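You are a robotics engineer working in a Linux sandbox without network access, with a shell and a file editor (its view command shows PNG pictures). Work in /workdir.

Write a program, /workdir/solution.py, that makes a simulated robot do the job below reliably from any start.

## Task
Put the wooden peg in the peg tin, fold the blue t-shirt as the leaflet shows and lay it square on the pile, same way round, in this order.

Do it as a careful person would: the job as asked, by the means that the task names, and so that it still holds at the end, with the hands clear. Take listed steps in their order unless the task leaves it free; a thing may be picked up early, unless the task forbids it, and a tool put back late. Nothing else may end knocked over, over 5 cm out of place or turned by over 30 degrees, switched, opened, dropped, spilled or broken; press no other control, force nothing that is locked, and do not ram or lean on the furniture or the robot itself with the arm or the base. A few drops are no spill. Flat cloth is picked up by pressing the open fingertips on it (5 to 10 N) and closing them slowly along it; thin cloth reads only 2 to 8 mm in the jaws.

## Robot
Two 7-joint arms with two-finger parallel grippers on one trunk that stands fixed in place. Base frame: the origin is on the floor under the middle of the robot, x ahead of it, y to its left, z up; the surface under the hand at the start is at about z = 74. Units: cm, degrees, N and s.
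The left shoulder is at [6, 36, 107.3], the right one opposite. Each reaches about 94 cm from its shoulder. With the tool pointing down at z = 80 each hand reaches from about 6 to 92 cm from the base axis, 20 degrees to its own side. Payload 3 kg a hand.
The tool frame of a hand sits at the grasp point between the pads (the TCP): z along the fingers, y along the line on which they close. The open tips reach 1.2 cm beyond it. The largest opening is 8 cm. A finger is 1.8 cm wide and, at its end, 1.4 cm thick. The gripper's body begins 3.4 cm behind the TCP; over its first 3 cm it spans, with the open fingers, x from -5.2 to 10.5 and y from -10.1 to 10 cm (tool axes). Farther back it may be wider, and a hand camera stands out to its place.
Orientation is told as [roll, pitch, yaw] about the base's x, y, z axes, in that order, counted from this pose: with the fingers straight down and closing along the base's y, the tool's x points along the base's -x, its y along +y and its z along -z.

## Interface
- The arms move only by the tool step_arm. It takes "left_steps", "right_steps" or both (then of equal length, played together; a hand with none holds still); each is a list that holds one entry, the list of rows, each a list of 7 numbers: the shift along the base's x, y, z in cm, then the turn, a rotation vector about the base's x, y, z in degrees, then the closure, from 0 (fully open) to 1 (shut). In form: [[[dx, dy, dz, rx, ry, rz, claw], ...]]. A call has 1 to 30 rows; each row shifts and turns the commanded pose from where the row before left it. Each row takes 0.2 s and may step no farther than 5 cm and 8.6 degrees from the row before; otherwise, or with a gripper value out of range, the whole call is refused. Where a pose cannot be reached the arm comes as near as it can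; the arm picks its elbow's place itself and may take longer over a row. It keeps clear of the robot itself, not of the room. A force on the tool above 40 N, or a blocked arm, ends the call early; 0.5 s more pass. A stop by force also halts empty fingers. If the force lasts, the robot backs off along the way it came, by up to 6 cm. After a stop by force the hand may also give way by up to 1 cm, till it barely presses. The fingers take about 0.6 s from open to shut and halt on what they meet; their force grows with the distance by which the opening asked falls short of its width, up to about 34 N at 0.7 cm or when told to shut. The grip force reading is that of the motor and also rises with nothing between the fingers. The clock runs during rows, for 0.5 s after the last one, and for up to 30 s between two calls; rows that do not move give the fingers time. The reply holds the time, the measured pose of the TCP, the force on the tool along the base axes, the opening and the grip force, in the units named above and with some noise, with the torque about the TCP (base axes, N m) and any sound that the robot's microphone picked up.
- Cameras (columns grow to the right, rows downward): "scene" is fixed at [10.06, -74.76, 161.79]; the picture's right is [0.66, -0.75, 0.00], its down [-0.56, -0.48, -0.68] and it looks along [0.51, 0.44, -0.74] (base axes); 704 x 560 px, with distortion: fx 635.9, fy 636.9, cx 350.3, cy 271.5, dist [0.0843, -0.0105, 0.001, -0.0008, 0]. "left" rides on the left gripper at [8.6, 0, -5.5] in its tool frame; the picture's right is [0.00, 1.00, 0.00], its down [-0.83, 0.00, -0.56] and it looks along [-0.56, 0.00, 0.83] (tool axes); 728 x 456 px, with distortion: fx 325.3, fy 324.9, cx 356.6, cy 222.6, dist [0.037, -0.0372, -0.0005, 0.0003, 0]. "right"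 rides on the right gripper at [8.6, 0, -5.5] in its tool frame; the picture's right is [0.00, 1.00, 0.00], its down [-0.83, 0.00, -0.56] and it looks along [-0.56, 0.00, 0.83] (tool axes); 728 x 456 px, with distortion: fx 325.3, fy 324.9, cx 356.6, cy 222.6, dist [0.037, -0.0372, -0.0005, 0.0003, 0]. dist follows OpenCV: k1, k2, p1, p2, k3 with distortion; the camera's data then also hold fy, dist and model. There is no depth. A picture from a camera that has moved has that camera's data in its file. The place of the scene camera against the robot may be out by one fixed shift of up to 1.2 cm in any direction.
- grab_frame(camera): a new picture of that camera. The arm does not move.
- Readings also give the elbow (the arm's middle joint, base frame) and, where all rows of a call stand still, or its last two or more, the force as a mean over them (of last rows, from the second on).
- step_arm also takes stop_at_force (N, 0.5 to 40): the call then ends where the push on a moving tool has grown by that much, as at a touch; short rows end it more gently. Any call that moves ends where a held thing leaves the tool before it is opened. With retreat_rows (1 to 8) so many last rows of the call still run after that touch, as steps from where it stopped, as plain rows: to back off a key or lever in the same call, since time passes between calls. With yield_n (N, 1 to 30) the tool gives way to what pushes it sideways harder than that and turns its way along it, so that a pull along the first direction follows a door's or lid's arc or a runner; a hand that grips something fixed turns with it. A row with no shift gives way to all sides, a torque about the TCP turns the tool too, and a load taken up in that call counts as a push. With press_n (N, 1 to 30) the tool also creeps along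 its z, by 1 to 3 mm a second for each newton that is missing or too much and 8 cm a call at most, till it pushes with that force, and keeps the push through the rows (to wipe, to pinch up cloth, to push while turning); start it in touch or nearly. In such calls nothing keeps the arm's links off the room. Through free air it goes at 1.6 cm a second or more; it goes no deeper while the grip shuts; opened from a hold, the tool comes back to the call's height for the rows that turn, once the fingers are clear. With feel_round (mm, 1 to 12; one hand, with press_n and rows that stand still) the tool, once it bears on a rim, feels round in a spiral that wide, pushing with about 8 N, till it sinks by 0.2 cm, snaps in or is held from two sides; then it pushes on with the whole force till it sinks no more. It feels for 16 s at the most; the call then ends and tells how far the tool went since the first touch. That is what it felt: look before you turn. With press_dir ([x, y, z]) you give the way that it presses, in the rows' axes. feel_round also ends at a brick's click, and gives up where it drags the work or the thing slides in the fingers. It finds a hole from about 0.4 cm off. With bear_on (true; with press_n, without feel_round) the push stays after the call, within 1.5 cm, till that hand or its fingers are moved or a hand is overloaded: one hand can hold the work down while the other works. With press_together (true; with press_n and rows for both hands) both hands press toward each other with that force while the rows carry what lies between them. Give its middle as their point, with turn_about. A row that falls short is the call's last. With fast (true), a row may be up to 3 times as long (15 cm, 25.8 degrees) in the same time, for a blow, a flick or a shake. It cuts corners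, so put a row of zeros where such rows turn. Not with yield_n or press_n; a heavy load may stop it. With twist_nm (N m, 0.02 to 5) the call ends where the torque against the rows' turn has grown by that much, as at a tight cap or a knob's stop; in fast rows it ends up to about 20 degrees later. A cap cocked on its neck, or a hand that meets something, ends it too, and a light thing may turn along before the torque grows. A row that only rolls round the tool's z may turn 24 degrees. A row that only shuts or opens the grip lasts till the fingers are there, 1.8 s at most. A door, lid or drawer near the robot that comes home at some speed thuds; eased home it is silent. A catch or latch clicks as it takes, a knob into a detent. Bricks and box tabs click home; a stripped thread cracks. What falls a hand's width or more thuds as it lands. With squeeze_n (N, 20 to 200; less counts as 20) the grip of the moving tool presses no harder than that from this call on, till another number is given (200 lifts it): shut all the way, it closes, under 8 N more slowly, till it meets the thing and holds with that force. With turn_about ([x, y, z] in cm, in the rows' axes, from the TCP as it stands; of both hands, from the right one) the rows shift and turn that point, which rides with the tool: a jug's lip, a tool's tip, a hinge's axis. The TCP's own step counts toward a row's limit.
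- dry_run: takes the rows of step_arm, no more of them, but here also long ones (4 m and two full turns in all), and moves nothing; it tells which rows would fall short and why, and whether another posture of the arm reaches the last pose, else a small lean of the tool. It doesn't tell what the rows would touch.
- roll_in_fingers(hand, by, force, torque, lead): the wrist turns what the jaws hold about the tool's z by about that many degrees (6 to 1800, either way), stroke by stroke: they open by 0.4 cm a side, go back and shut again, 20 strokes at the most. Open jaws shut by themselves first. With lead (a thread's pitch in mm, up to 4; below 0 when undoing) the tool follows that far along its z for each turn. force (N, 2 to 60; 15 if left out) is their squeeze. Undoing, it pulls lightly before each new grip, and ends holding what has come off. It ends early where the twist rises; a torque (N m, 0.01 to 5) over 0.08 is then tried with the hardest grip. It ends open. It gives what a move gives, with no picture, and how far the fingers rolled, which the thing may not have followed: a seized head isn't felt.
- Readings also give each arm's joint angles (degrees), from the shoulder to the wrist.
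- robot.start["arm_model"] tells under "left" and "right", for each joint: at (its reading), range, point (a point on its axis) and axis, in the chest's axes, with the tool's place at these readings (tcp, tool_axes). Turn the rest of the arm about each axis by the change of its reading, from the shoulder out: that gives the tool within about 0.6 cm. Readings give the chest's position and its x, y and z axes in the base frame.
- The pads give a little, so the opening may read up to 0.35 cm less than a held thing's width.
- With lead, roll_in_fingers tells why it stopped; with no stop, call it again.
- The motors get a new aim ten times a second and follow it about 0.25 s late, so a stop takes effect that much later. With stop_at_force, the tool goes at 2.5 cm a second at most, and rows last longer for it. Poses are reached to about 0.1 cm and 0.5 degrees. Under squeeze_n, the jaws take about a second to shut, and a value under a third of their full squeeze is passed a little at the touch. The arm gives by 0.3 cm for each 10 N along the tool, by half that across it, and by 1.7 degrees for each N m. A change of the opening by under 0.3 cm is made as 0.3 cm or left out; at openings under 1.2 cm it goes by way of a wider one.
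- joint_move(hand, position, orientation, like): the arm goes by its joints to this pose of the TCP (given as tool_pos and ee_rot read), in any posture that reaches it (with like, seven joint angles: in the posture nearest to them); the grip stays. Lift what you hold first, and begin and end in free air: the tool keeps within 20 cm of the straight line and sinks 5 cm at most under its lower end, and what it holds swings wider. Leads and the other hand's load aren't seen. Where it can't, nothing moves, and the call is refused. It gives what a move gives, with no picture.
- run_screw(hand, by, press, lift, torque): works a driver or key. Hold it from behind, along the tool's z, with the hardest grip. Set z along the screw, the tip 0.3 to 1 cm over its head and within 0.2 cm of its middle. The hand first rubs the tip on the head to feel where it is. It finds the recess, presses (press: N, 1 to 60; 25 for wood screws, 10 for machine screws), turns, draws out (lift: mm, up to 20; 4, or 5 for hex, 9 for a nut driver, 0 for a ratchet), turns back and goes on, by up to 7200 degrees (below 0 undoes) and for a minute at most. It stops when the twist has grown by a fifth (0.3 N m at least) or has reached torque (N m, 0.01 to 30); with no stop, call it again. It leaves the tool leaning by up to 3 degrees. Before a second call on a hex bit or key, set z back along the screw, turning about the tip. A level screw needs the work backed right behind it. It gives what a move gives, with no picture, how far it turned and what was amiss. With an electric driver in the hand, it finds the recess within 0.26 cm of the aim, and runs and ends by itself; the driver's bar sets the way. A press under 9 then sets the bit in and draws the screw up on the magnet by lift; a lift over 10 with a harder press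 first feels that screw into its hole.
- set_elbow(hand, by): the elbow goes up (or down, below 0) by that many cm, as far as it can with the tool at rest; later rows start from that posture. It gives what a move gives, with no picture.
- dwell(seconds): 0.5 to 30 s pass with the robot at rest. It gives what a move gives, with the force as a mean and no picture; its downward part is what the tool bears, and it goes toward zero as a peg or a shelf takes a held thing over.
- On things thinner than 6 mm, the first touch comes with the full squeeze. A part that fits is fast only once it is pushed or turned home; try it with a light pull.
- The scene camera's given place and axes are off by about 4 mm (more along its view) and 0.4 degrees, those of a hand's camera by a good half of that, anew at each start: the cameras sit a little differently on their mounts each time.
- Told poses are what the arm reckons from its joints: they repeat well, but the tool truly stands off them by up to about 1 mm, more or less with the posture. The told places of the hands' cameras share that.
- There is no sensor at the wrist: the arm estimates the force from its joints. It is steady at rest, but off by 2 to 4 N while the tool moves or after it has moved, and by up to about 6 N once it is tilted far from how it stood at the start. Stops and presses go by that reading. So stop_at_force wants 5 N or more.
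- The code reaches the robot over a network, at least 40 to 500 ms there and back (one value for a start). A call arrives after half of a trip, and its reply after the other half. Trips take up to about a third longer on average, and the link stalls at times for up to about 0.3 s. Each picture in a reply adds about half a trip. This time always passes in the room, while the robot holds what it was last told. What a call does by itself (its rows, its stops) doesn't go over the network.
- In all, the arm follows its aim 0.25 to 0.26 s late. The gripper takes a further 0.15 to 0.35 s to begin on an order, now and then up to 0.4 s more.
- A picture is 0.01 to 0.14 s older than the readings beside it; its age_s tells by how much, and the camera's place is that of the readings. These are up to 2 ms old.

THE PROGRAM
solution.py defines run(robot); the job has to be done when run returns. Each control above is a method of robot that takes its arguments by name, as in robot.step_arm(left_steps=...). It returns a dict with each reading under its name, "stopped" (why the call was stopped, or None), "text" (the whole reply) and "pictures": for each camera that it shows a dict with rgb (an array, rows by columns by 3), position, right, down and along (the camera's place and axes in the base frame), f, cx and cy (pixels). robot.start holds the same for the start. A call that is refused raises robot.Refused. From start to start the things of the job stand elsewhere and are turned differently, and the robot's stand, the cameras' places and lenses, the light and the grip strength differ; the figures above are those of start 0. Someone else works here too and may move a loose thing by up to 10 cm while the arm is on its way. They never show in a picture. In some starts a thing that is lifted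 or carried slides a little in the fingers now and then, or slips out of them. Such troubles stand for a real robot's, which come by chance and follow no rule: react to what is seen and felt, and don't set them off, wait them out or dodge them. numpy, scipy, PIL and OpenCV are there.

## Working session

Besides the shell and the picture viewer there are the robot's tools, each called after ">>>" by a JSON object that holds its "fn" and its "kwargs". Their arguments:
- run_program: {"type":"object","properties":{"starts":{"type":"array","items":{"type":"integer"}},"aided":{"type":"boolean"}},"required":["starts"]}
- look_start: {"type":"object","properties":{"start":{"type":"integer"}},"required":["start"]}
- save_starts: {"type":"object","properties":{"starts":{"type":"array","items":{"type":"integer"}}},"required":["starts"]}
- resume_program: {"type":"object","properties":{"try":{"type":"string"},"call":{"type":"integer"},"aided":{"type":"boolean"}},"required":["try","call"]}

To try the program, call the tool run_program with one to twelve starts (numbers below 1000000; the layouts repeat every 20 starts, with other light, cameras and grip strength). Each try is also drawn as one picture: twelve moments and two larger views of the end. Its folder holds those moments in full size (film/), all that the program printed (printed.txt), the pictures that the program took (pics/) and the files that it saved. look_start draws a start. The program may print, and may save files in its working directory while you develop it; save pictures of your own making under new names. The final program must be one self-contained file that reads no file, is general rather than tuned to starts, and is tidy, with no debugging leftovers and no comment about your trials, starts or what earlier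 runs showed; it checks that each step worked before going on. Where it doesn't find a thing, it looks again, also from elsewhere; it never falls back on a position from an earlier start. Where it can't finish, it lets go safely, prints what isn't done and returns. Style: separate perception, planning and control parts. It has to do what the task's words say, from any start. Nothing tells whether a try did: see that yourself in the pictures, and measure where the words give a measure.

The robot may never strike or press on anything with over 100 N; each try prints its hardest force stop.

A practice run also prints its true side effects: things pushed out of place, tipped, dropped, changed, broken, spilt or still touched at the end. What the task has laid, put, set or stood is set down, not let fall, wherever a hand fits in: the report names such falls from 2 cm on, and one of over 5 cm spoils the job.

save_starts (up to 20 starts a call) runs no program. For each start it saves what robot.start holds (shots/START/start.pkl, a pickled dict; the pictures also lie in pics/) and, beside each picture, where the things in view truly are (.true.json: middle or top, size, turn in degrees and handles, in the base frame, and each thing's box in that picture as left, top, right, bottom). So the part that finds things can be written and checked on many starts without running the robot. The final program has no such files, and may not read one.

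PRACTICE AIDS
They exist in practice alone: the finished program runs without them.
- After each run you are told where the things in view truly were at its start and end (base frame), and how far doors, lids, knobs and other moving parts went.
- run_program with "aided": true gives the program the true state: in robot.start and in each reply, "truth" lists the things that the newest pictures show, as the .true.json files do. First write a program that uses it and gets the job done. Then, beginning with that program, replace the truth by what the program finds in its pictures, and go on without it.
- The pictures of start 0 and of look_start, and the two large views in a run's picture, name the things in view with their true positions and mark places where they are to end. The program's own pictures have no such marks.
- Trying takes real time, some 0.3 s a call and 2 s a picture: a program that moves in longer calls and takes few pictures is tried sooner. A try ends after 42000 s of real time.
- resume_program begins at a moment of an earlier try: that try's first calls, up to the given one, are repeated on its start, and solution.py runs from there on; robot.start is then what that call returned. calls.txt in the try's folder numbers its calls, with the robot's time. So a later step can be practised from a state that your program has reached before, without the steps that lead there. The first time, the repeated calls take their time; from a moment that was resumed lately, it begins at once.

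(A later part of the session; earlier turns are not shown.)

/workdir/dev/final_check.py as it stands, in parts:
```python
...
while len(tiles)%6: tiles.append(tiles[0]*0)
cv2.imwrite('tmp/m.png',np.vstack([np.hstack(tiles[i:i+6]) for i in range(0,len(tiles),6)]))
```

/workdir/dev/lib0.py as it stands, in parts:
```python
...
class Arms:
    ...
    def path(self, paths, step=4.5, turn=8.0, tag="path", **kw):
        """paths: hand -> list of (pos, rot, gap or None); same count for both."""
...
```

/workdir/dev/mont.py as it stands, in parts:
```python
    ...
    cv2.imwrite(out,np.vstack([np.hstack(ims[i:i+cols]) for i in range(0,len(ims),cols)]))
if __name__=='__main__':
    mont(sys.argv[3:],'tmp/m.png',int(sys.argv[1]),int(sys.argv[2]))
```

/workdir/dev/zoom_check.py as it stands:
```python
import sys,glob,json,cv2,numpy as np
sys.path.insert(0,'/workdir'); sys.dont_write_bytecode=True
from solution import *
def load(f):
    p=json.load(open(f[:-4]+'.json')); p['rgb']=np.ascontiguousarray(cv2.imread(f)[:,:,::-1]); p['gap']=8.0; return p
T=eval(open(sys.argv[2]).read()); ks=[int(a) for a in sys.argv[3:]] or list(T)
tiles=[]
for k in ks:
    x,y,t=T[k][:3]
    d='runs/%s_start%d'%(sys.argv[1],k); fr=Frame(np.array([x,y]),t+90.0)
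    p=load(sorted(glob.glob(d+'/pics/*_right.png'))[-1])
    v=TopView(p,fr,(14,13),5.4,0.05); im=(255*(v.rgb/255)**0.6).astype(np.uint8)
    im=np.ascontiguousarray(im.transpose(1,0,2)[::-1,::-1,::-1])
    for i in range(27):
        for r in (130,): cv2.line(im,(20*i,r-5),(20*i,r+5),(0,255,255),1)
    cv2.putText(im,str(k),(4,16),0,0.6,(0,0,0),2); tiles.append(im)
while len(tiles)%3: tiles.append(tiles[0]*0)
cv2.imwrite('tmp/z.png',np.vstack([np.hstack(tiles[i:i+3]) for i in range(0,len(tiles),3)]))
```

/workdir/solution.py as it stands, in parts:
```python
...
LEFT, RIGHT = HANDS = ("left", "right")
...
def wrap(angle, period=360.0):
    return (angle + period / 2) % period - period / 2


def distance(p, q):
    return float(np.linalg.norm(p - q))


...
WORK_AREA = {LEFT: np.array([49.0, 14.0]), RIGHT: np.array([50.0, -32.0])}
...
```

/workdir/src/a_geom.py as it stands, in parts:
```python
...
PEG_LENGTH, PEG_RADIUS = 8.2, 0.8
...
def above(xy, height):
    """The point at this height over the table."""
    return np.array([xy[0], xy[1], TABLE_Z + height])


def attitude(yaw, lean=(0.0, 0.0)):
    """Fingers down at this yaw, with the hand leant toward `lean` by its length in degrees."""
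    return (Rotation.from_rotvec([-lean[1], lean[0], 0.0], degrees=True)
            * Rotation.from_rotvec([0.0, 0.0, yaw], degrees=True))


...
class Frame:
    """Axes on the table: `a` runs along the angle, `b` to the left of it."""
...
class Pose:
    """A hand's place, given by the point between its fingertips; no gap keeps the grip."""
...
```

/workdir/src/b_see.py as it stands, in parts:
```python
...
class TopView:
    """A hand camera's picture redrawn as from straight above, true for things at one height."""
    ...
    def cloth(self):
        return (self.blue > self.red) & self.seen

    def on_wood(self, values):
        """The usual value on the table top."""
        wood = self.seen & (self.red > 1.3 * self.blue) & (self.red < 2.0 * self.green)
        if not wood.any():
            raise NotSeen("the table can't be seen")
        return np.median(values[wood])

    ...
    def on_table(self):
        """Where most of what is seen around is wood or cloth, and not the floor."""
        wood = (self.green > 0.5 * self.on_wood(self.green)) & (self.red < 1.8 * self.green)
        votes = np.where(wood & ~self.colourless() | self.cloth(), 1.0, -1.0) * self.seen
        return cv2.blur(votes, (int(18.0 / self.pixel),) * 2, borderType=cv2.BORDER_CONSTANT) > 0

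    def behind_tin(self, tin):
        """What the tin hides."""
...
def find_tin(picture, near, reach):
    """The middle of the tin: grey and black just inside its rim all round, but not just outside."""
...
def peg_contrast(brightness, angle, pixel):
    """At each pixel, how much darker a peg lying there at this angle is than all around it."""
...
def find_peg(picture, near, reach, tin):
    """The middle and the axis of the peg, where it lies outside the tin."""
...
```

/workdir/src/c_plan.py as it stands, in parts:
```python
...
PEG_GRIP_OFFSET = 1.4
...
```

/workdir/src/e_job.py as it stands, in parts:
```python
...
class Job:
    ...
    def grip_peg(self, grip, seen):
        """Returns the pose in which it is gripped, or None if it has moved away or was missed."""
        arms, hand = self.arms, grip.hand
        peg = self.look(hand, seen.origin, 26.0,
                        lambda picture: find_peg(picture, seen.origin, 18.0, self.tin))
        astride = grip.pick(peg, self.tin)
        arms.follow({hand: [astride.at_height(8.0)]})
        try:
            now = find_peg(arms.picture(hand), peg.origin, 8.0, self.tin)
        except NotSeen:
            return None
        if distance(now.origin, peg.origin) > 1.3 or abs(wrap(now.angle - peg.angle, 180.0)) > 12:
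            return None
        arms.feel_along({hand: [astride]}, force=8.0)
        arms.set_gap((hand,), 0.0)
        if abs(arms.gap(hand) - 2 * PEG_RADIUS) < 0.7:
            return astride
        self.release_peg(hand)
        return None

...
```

```bash
cd /workdir; cat > tmp/t036.txt <<'EOF'
{4202:(49.9,-65.8,-111,60.0,-68.8,67.5,10.2),4310:(56.9,-66.1,-115,66.5,-70.5,41.6,15.1),4431:(51.7,-64.4,-97,62.5,-66.3,58.0,12.9),4552:(51.1,-58.8,-83,61.8,-55.9,48.8,11.8),4673:(59.6,-66.6,-65,68.7,-60.9,66.2,23.0),4794:(54.1,-57.1,-78,65.4,-56.0,41.1,20.1),4816:(55.4,-64.7,-103,66.8,-67.4,57.6,2.4),4937:(38.5,-58.3,-78,50.2,-57.0,58.9,26.4)}
EOF
python3 dev/final_check.py 036 tmp/t036.txt; python3 dev/zoom_check.py 036 tmp/t036.txt; python3 - <<'EOF'
import cv2,glob,numpy as np,os
im=cv2.imread('tmp/z.png'); im=cv2.resize(im,None,fx=0.7,fy=0.7,interpolation=cv2.INTER_AREA)
m=cv2.imread('tmp/m.png'); t=np.hstack([m[300:459],m[759:918,:520]]); t=cv2.resize(t,(im.shape[1],round(159*im.shape[1]/t.shape[1])),interpolation=cv2.INTER_AREA)
cv2.imwrite('tmp/z.png',np.vstack([im,t]))
rows=[]
for d,i in (('035_start3015',0),('035_start3358',0),('036_start4431',0),('036_start4431',4)):
    F=sorted(glob.glob('runs/%s/pics/*_left.png'%d))[1:]
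    if i==0: print(d,[os.path.basename(f)[:3] for f in F[:15]])
    r=[]
    for f in [F[i+k] for k in (1,2,3,4)]:
        x=cv2.resize(cv2.imread(f)[40:416,130:600],(340,272),interpolation=cv2.INTER_AREA); cv2.putText(x,d[9:]+' '+os.path.basename(f)[:3],(3,14),0,0.5,(0,255,255),1); r.append(x)
    rows.append(np.hstack(r))
cv2.imwrite('tmp/m.png',np.vstack(rows))
EOF
for d in 035_start3121 035_start3015 035_start3358 036_start4431; do echo $d; head -42 runs/$d/calls.txt | awk '/^[0-9]/{printf "%s:%s%s ",$1,$2,substr($4,1,1)}'; echo; done
```

```text
 4202 size 18.3 x 22.2 (mid width 17.5) turn +2 | edges vs pile: fold -0.9 collar +0.7 left +0.4 right -0.6 | most out of own side 0.4 | neck aside +0.1
 4310 size 18.9 x 22.0 (mid width 17.9) turn +2 | edges vs pile: fold -0.6 collar -0.3 left +0.2 right -0.2 | most out of own side 0.5 | neck aside -0.3
 4431 size 19.0 x 22.5 (mid width 18.1) turn +0 | edges vs pile: fold -0.4 collar +0.1 left -0.4 right +0.5 | most out of own side 0.5 | neck aside -0.1
 4552 size 19.1 x 22.1 (mid width 18.1) turn +4 | edges vs pile: fold -0.6 collar +0.2 left +1.2 right -0.7 | most out of own side 0.5 | neck aside +0.3
 4673 size 19.4 x 22.2 (mid width 17.8) turn +5 | edges vs pile: fold -0.6 collar +0.3 left +1.0 right -0.5 | most out of own side 1.0 | neck aside +0.1
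 4794 size 18.4 x 22.3 (mid width 17.4) turn -2 | edges vs pile: fold -1.3 collar +0.5 left -1.0 right +0.5 | most out of own side 0.5 | neck aside -0.4
 4816 size 18.8 x 23.2 (mid width 18.1) turn -0 | edges vs pile: fold -0.1 collar +0.5 left -0.0 right -0.0 | most out of own side 0.6 | neck aside +0.1
 4937 size 19.6 x 22.9 (mid width 18.5) turn -4 | edges vs pile: fold -0.5 collar +0.5 left -0.8 right +1.5 | most out of own side 0.6 | neck aside +0.2
035_start3015 ['003', '005', '008', '010', '014', '016', '018', '021', '028', '034', '035', '046', '064', '093', '128']
035_start3358 ['003', '005', '008', '010', '019', '021', '024', '026', '033', '039', '040', '052', '083', '110', '144']
036_start4431 ['003', '005', '008', '010', '018', '020', '022', '025', '028', '031', '033', '036', '043', '049', '050']
035_start3121
1:2.0s 2:3.0s 3:3.2g 4:4.3s 5:4.6g 6:8.4s 7:8.7g 8:12.8s 9:13.0g 10:17.0s 11:18.5s 12:20.4s 13:22.8s 14:23.0g 15:26.9s 16:28.1s 17:29.4s 18:31.7s 19:31.9g 20:32.2g 21:36.2s 22:36.4g 23:39.0s 24:39.2g 25:41.5j 26:43.8s 27:46.8s 28:48.5s 29:48.7g 30:49.0g 31:50.8s 32:53.1s 33:55.8s 34:59.9s 35:61.2s 36:62.9s 37:66.4s 38:66.6g 39:69.6j 40:73.0s 41:75.5s 42:76.4s 
035_start3015
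1:1.6s 2:2.4s 3:2.5g 4:3.6s 5:3.7g 6:7.3s 7:7.4g 8:9.3s 9:9.4g 10:12.0s 11:13.3s 12:13.4g 13:14.5s 14:14.6g 15:18.2s 16:18.4g 17:20.3s 18:20.4g 19:24.2s 20:25.6s 21:27.5s 22:30.9s 23:31.0g 24:34.9s 25:36.1s 26:37.3s 27:39.2s 28:39.3g 29:39.5g 30:43.0s 31:43.1g 32:44.9s 33:45.0g 34:47.9j 35:50.3s 36:53.2s 37:54.0s 38:54.2g 39:54.3g 40:56.0s 41:58.2s 42:60.8s 
035_start3358
1:2.3s 2:3.1s 3:3.2g 4:4.2s 5:4.2g 6:7.9s 7:7.9g 8:11.2s 9:11.3g 10:15.1s 11:16.2s 12:17.4s 13:18.6s 14:20.7s 15:22.4s 16:22.4g 17:23.4s 18:23.4g 19:27.2s 20:27.3g 21:29.8s 22:29.9g 23:33.7s 24:34.8s 25:36.6s 26:38.8s 27:38.8g 28:42.7s 29:43.7s 30:44.9s 31:46.6s 32:46.7g 33:46.8g 34:50.2s 35:50.3g 36:52.6s 37:52.6g 38:55.4j 39:58.7s 40:61.5s 41:63.0s 42:63.0g 
036_start4431
1:1.9s 2:2.7s 3:2.8g 4:3.9s 5:3.9g 6:7.9s 7:8.0g 8:9.6s 9:9.7g 10:13.5s 11:14.7s 12:16.5s 13:18.4s 14:19.7s 15:19.8g 16:20.9s 17:20.9g 18:24.6s 19:24.7g 20:26.9s 21:27.0g 22:30.0s 23:31.6s 24:31.7g 25:32.8s 26:32.8g 27:37.0s 28:37.1g 29:39.1s 30:39.2g 31:43.2s 32:44.3s 33:45.9s 34:50.3s 35:50.4g 36:54.2s 37:55.4s 38:56.5s 39:58.5s 40:58.5g 41:58.7g 42:62.3s 
```

View /workdir/tmp/z.png

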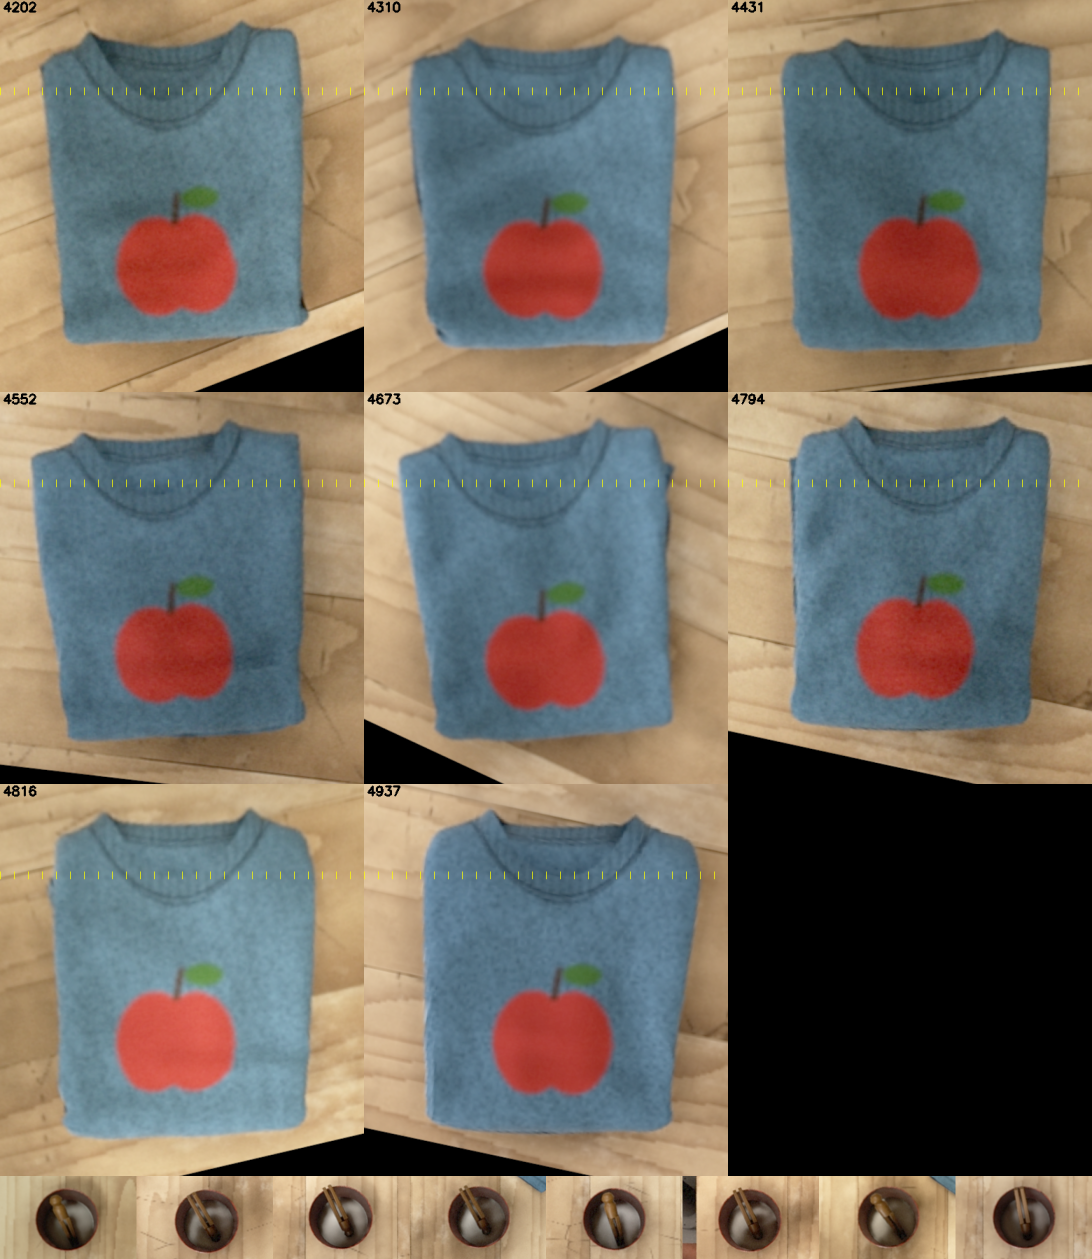

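View /workdir/tmp/m.png

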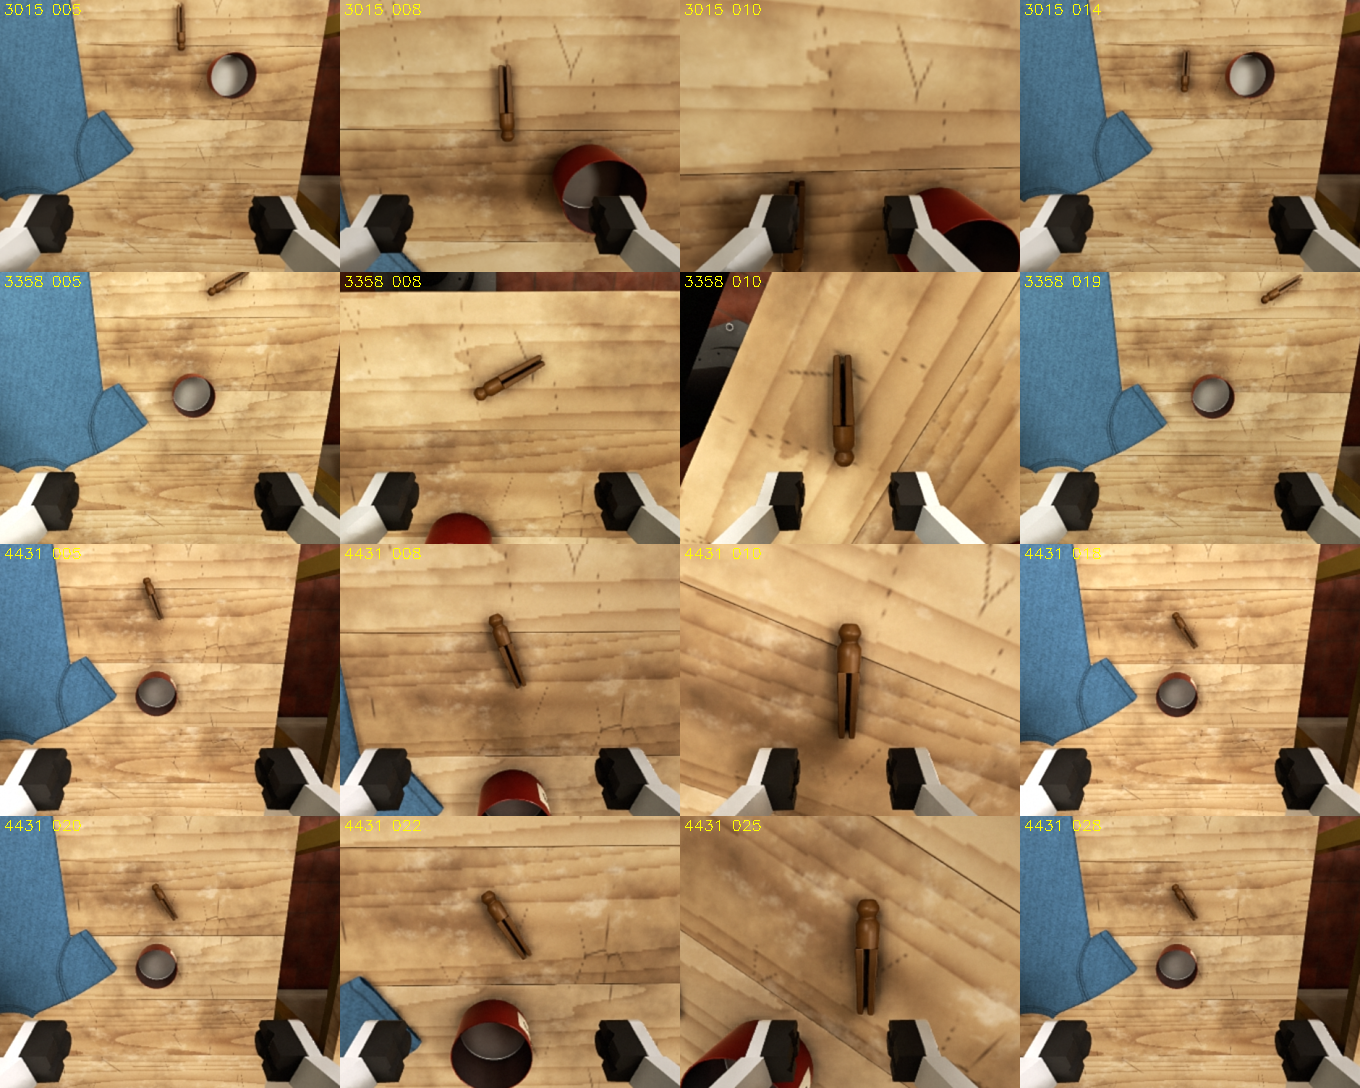

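```bash
cd /workdir; sed -n '70,84p;132,168p' src/b_see.py; cat > dev/t_abort.py <<'EOF'
import sys,glob,json,cv2,numpy as np
sys.path.insert(0,'/workdir'); sys.dont_write_bytecode=True
from solution import *
def load(d,n,gap=8.0):
    f='runs/%s/pics/%s_left'%(d,n); p=json.load(open(f+'.json')); p['rgb']=np.ascontiguousarray(cv2.imread(f+'.png')[:,:,::-1]); p['gap']=gap; return p
c=WORK_AREA[LEFT]
if __name__=='__main__':
  for d,seqs in (('036_start4431',('003 005 008 010','018 020 022 025','028 031 033 036')),('035_start3358',('003 005 008 010','019 021 024 026')),('035_start3015',('003 005 008 010','014 016 018 021'))):
    for s in seqs:
        a,b,m,n=s.split(); tin=find_tin(load(d,a),c,38.0); far=find_peg(load(d,b),c,36.0,tin); mid=find_peg(load(d,m),far.origin,18.0,tin)
        try: now=find_peg(load(d,n,3.8),mid.origin,8.0,tin); now='%s %.0f'%(now.origin.round(1),now.angle)
        except NotSeen as e: now=repr(e)
        print(d,'tin',tin.round(1),'far',far.origin.round(1),'mid',mid.origin.round(1),round(mid.angle),'close',now)
EOF
python3 dev/t_abort.py
```

```text
    def on_table(self):
        """Where most of what is seen around is wood or cloth, and not the floor."""
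        wood = (self.green > 0.5 * self.on_wood(self.green)) & (self.red < 1.8 * self.green)
        votes = np.where(wood & ~self.colourless() | self.cloth(), 1.0, -1.0) * self.seen
        return cv2.blur(votes, (int(18.0 / self.pixel),) * 2, borderType=cv2.BORDER_CONSTANT) > 0

    def behind_tin(self, tin):
        """What the tin hides."""
        hidden, eye_height = np.zeros_like(self.seen), self.eye[2] - TABLE_Z
        for height in np.linspace(0.0, TIN_HEIGHT, 6):
            scale = (eye_height - height) / (eye_height - self.height)
            passed = self.eye[:2] + scale * (self.places - self.eye[:2])
            hidden |= np.linalg.norm(passed - tin, axis=-1) < TIN_RADIUS + 0.7
        return hidden

def peg_contrast(brightness, angle, pixel):
    """At each pixel, how much darker a peg lying there at this angle is than all around it."""
    span = pixel * np.arange(-int(6.0 / pixel), int(6.0 / pixel) + 1)
    grid = np.stack(np.meshgrid(span, span), -1)
    a, b = np.moveaxis(Frame(np.zeros(2), angle).local(grid), -1, 0)

    def mean(at_a, at_b, half_a, half_b):
        weight = (np.clip((half_a - np.abs(a - at_a)) / pixel + 0.5, 0, 1)
                  * np.clip((half_b - np.abs(b - at_b)) / pixel + 0.5, 0, 1))
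        return cv2.filter2D(brightness, -1, weight / weight.sum(), borderType=cv2.BORDER_CONSTANT)

    thirds = [mean(at, 0.0, 1.4, PEG_RADIUS) for at in (-2.8, 0.0, 2.8)]
    around = ([mean(at, side, 2.0, 0.4) for at in (-2.0, 2.0) for side in (-1.5, 1.5)]
              + [mean(at, 0.0, 0.5, PEG_RADIUS) for at in (-5.0, 5.0)])
    least = np.min(around, axis=0) - np.max(thirds, axis=0)
    return (least + np.mean(around, axis=0) - np.mean(thirds, axis=0)) / 2 * (least > 0.1)


def find_peg(picture, near, reach, tin):
    """The middle and the axis of the peg, where it lies outside the tin."""
    view = TopView(picture, Frame(near, 0.0), reach, PEG_RADIUS, 0.2)
    light = cv2.erode(view.rgb[..., 1], cv2.getStructuringElement(cv2.MORPH_CROSS, (3, 3)))
    light = np.clip(view.seen * light / view.on_wood(light), 0.2, 0.9)
    light[view.cloth() | view.behind_tin(tin)] = 0.9
    brightness = np.log(light / 0.2).astype(np.float32)
    free = view.on_table()

    def best_at(angle):
        _, score, _, pixel = cv2.minMaxLoc(free * peg_contrast(brightness, angle, view.pixel))
        return score, angle, pixel

    _, rough, _ = max(map(best_at, np.arange(-90.0, 90.0, 10.0)))
    score, angle, pixel = max(map(best_at, rough + np.arange(-5.0, 5.1, 2.5)))
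    if score < 0.4:
        raise NotSeen("the peg can't be seen")
    return Frame(view.world(pixel), angle)

036_start4431 tin [57.6 12.5] far [39.  11.6] mid [39.2 11.8] 22 close [39.4 11.8] 22
036_start4431 tin [57.5 12.5] far [44.8 14. ] mid [45. 14.] 32 close NotSeen("the peg can't be seen")
036_start4431 tin [57.6 12.5] far [44.8 14. ] mid [45. 14.] 32 close NotSeen("the peg can't be seen")
035_start3358 tin [52.1 19.5] far [31.  25.8] mid [30.8 26.2] -62 close [30.8 26. ] -60
035_start3358 tin [52.1 19.6] far [32.2 32.2] mid [32.  32.6] -60 close [32.  32.6] -60
035_start3015 tin [42.6 26.2] far [34.  16.6] mid [34.  16.6] 2 close NotSeen("the peg can't be seen")
035_start3015 tin [42.6 26.2] far [42. 14.] mid [42.2 14. ] 0 close [42.2 14. ] -2
```

```bash
cd /workdir; sed -n '19,69p' src/b_see.py; cat > dev/t_abort2.py <<'EOF'
import sys; sys.path.insert(0,'dev')
from t_abort import *
def score(picture,near,reach,tin):
    view = TopView(picture, Frame(near, 0.0), reach, PEG_RADIUS, 0.2)
    light = cv2.erode(view.rgb[..., 1], cv2.getStructuringElement(cv2.MORPH_CROSS, (3, 3)))
    light = np.clip(view.seen * light / view.on_wood(light), 0.2, 0.9)
    light[view.cloth() | view.behind_tin(tin)] = 0.9
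    b = np.log(light / 0.2).astype(np.float32); free = view.on_table()
    s=lambda m:max(float((m*peg_contrast(b,a,view.pixel)).max()) for a in np.arange(-90,90,5.0))
    return s(free),s(1.0),np.hstack([view.rgb[:,:,::-1]]+[cv2.cvtColor((x*255).astype(np.uint8),8) for x in (b/1.51,free)])
if __name__=='__main__':
    R=[]
    for n in ('025','036'):
        a,b,im=score(load('036_start4431',n,3.8),np.array([45.,14]),8.0,np.array([57.5,12.5])); print(n,a,b); R.append(im)
    cv2.imwrite('tmp/m.png',cv2.resize(np.vstack(R),None,fx=4,fy=4,interpolation=0))
EOF
python3 dev/t_abort2.py
```

```text
def finger_mask(picture):
    """The pixels of a hand camera's picture that its fingers may cover."""
    mask = np.zeros(picture["rgb"].shape[:2], np.uint8)
    finger = np.array([[0.31, 0.20], [0.66, 0.20], [1.25, 0.80], [0.50, 0.80], [0.31, 0.52]])
    finger[:, 0] -= (MAX_GAP - picture["gap"]) * np.array([0.045, 0.045, 0.06, 0.06, 0.045])
    for side in (1, -1):
        corners = finger * [side, 1] * picture["f"] + [picture["cx"], picture["cy"]]
        cv2.fillPoly(mask, [corners.astype(np.int32)], 1)
    return mask


class TopView:
    """A hand camera's picture redrawn as from straight above, true for things at one height."""

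    def __init__(self, picture, frame, reach, height, pixel=0.1):
        self.frame, self.pixel, self.height = frame, pixel, height
        self.eye = np.asarray(picture["position"])
        self.corner = -np.broadcast_to(reach, 2)
        self.places = frame.world(np.stack(
            np.meshgrid(*(np.arange(low, -low, pixel) for low in self.corner)), -1))
        col, row, within = project(
            picture, np.dstack([self.places, np.full(self.places.shape[:2], TABLE_Z + height)]))
        col, row = col.astype(np.float32), row.astype(np.float32)
        self.rgb = cv2.remap(picture["rgb"], col, row, cv2.INTER_LINEAR)
        self.seen = within & (cv2.remap(finger_mask(picture), col, row, cv2.INTER_NEAREST) == 0)
        self.red, self.green, self.blue = np.moveaxis(
            cv2.GaussianBlur(self.rgb.astype(np.float32), (0, 0), 1.0), -1, 0)

    def world(self, pixels):
        return self.frame.world(self.corner + self.pixel * np.asarray(pixels, float))

    def cloth(self):
        return (self.blue > self.red) & self.seen

    def on_wood(self, values):
        """The usual value on the table top."""
        wood = self.seen & (self.red > 1.3 * self.blue) & (self.red < 2.0 * self.green)
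        if not wood.any():
            raise NotSeen("the table can't be seen")
        return np.median(values[wood])

    def yellow(self):
        return (self.green - self.blue) / (self.red + self.green + self.blue + 40)

    def colourless(self):
        """What is white, grey or black, judged against the colour of the table."""
        yellow = self.yellow()
        reddish = (self.red > 2.2 * self.green) & (self.red > 0.3 * self.on_wood(self.red))
        bluish = self.blue > 1.3 * self.red + 3
        return (yellow < self.on_wood(yellow) - 0.045) & ~reddish & ~bluish & self.seen

025 0.4718799591064453 0.4718799591064453
036 0.49673908948898315 0.49673908948898315
```

View /workdir/tmp/m.png

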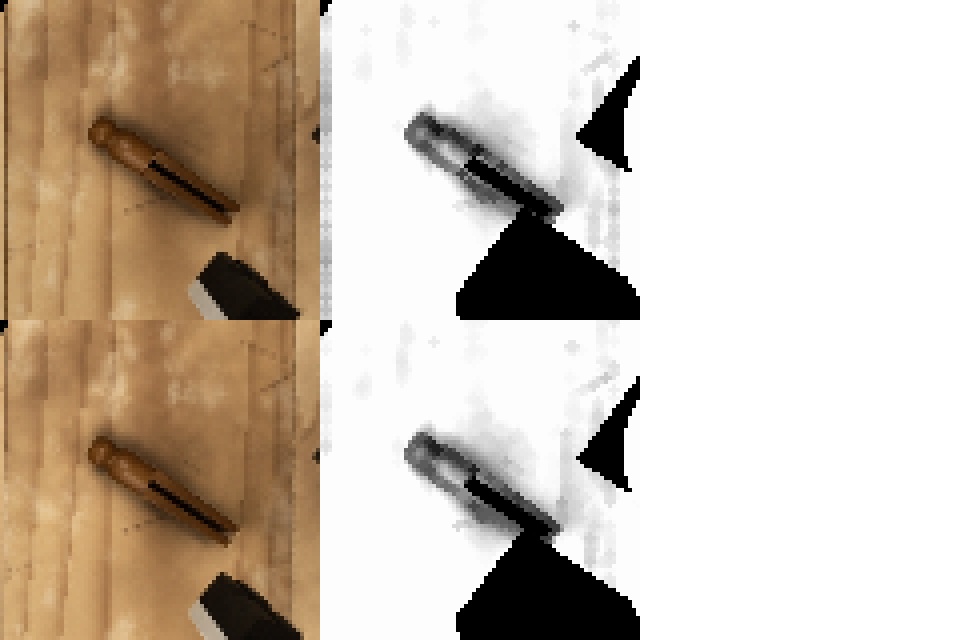

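```bash
cd /workdir; cat > dev/t_abort3.py <<'EOF'
import sys; sys.path.insert(0,'dev')
from t_abort import *
p0=load('036_start4431','025',3.8); T=np.diag([-1,1,-1.0])
def pic(pose):
    R=pose.rot.as_matrix()@T
    return {**p0,'position':pose.tcp+R@[8.6,0,-5.5],'right':R@[0,1,0],'down':R@[-0.83,0,-0.56],'along':R@[-0.56,0,0.83]}
for h in (8,9,10,11,12):
    out=[]
    for lean in (22,12):
        for roll,shift in ((0,0),(10,0),(20,0),(20,1.2)):
            pose=Pose(above((PEG_GRIP_OFFSET,shift),h),attitude(0,(0,roll))*attitude(0,(lean,0)))
            v=TopView(pic(pose),Frame(np.zeros(2),0),10.0,PEG_RADIUS,0.1); q=np.maximum(np.abs(v.places[~v.seen])-[4.1,0.8],0)
            out.append(np.linalg.norm(q,axis=1).min())
    print('height',h,'clearance peg-to-unseen',np.round(out,1))
EOF
python3 dev/t_abort3.py
```

```text
height 8 clearance peg-to-unseen [1.3 0.  0.  0.  1.5 0.3 0.  0.3]
height 9 clearance peg-to-unseen [1.4 0.  0.  0.  1.9 0.9 0.6 0.8]
height 10 clearance peg-to-unseen [1.6 0.  0.  0.  2.4 1.6 1.2 1.4]
height 11 clearance peg-to-unseen [1.7 0.1 0.  0.1 3.  2.2 1.8 2. ]
height 12 clearance peg-to-unseen [1.9 0.5 0.3 0.4 3.6 2.8 2.4 2.6]
```

```bash
cd /workdir; cp solution.py tmp/solution_v2.py; python3 - <<'EOF'
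def sub(f,a,b):
    s=open(f).read(); assert s.count(a)==1; open(f,'w').write(s.replace(a,b))
sub('src/b_see.py','''def find_peg(picture, near, reach, tin):
    """The middle and the axis of the peg, where it lies outside the tin."""
''','''def find_peg(picture, near, reach, tin, close=False):
    """The middle and the axis of the peg, where it lies outside the tin.

    From close by the fingers crowd it, so the table need not be in sight all around it.
    """
''')
sub('src/b_see.py','''    light[view.cloth() | view.behind_tin(tin)] = 0.9
''','''    light[view.cloth() | view.behind_tin(tin) | (close & ~view.seen)] = 0.9
''')
sub('src/e_job.py','peg.origin, 8.0, self.tin)','peg.origin, 8.0, self.tin, close=True)')
EOF
cat src/*.py > solution.py; python3 -m py_compile solution.py; cat > dev/t_abort4.py <<'EOF'
import sys,os; sys.path.insert(0,'dev')
from t_abort import *
for D in sorted(glob.glob('runs/03[56]_*')):
    d=D[5:]; N=[os.path.basename(f)[:3] for f in sorted(glob.glob(D+'/pics/*_left.png'))][1:14]
    H=[round(load(d,n)['position'][2]-74) for n in N]
    for i in range(len(N)-3):
        if H[i:i+4]!=[50,50,26,17]: continue
        a,b,m,n=N[i:i+4]; tin=find_tin(load(d,a),c,38.0); far=find_peg(load(d,b),c,36.0,tin); mid=find_peg(load(d,m),far.origin,18.0,tin); out=[]
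        for close in (False,True):
            try: now=find_peg(load(d,n,3.8),mid.origin,8.0,tin,close); out.append('%.1f cm %+.0f deg'%(distance(now.origin,mid.origin),wrap(now.angle-mid.angle,180)))
            except NotSeen: out.append('not seen')
        print(d[9:],n,'old:',out[0],'| new:',out[1])
EOF
python3 dev/t_abort4.py
```

```text
3015 010 old: not seen | new: not seen
3015 021 old: 0.0 cm -2 deg | new: 0.2 cm -2 deg
3121 010 old: 0.6 cm +0 deg | new: 0.4 cm +0 deg
3243 011 old: 0.2 cm -2 deg | new: 0.2 cm -2 deg
3358 010 old: 0.2 cm +2 deg | new: 0.2 cm +2 deg
3358 026 old: 0.0 cm +0 deg | new: 0.0 cm +0 deg
3479 010 old: 0.0 cm +0 deg | new: 0.0 cm +0 deg
3586 010 old: 0.3 cm +0 deg | new: 0.3 cm +0 deg
3600 010 old: 0.4 cm -2 deg | new: 0.4 cm -2 deg
3724 010 old: 0.2 cm +0 deg | new: 0.2 cm +0 deg
3847 010 old: 0.4 cm +0 deg | new: 0.4 cm +0 deg
3965 010 old: 0.4 cm +0 deg | new: 0.4 cm +0 deg
4088 011 old: 0.0 cm +0 deg | new: 0.0 cm +0 deg
4109 010 old: 0.4 cm +2 deg | new: 0.4 cm +2 deg
4202 010 old: 0.2 cm -2 deg | new: 0.4 cm -2 deg
4310 010 old: 0.2 cm -2 deg | new: 0.2 cm -2 deg
4431 010 old: 0.2 cm +0 deg | new: 0.2 cm +0 deg
4431 025 old: not seen | new: 0.4 cm +2 deg
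4431 036 old: not seen | new: 0.4 cm +2 deg
4552 010 old: 0.2 cm +0 deg | new: 0.3 cm +2 deg
4673 010 old: 0.3 cm +0 deg | new: 0.4 cm +2 deg
4794 010 old: 0.2 cm +0 deg | new: 0.0 cm +0 deg
4816 010 old: 0.3 cm +2 deg | new: 0.3 cm +2 deg
4937 010 old: 0.2 cm +2 deg | new: 0.2 cm +0 deg
```

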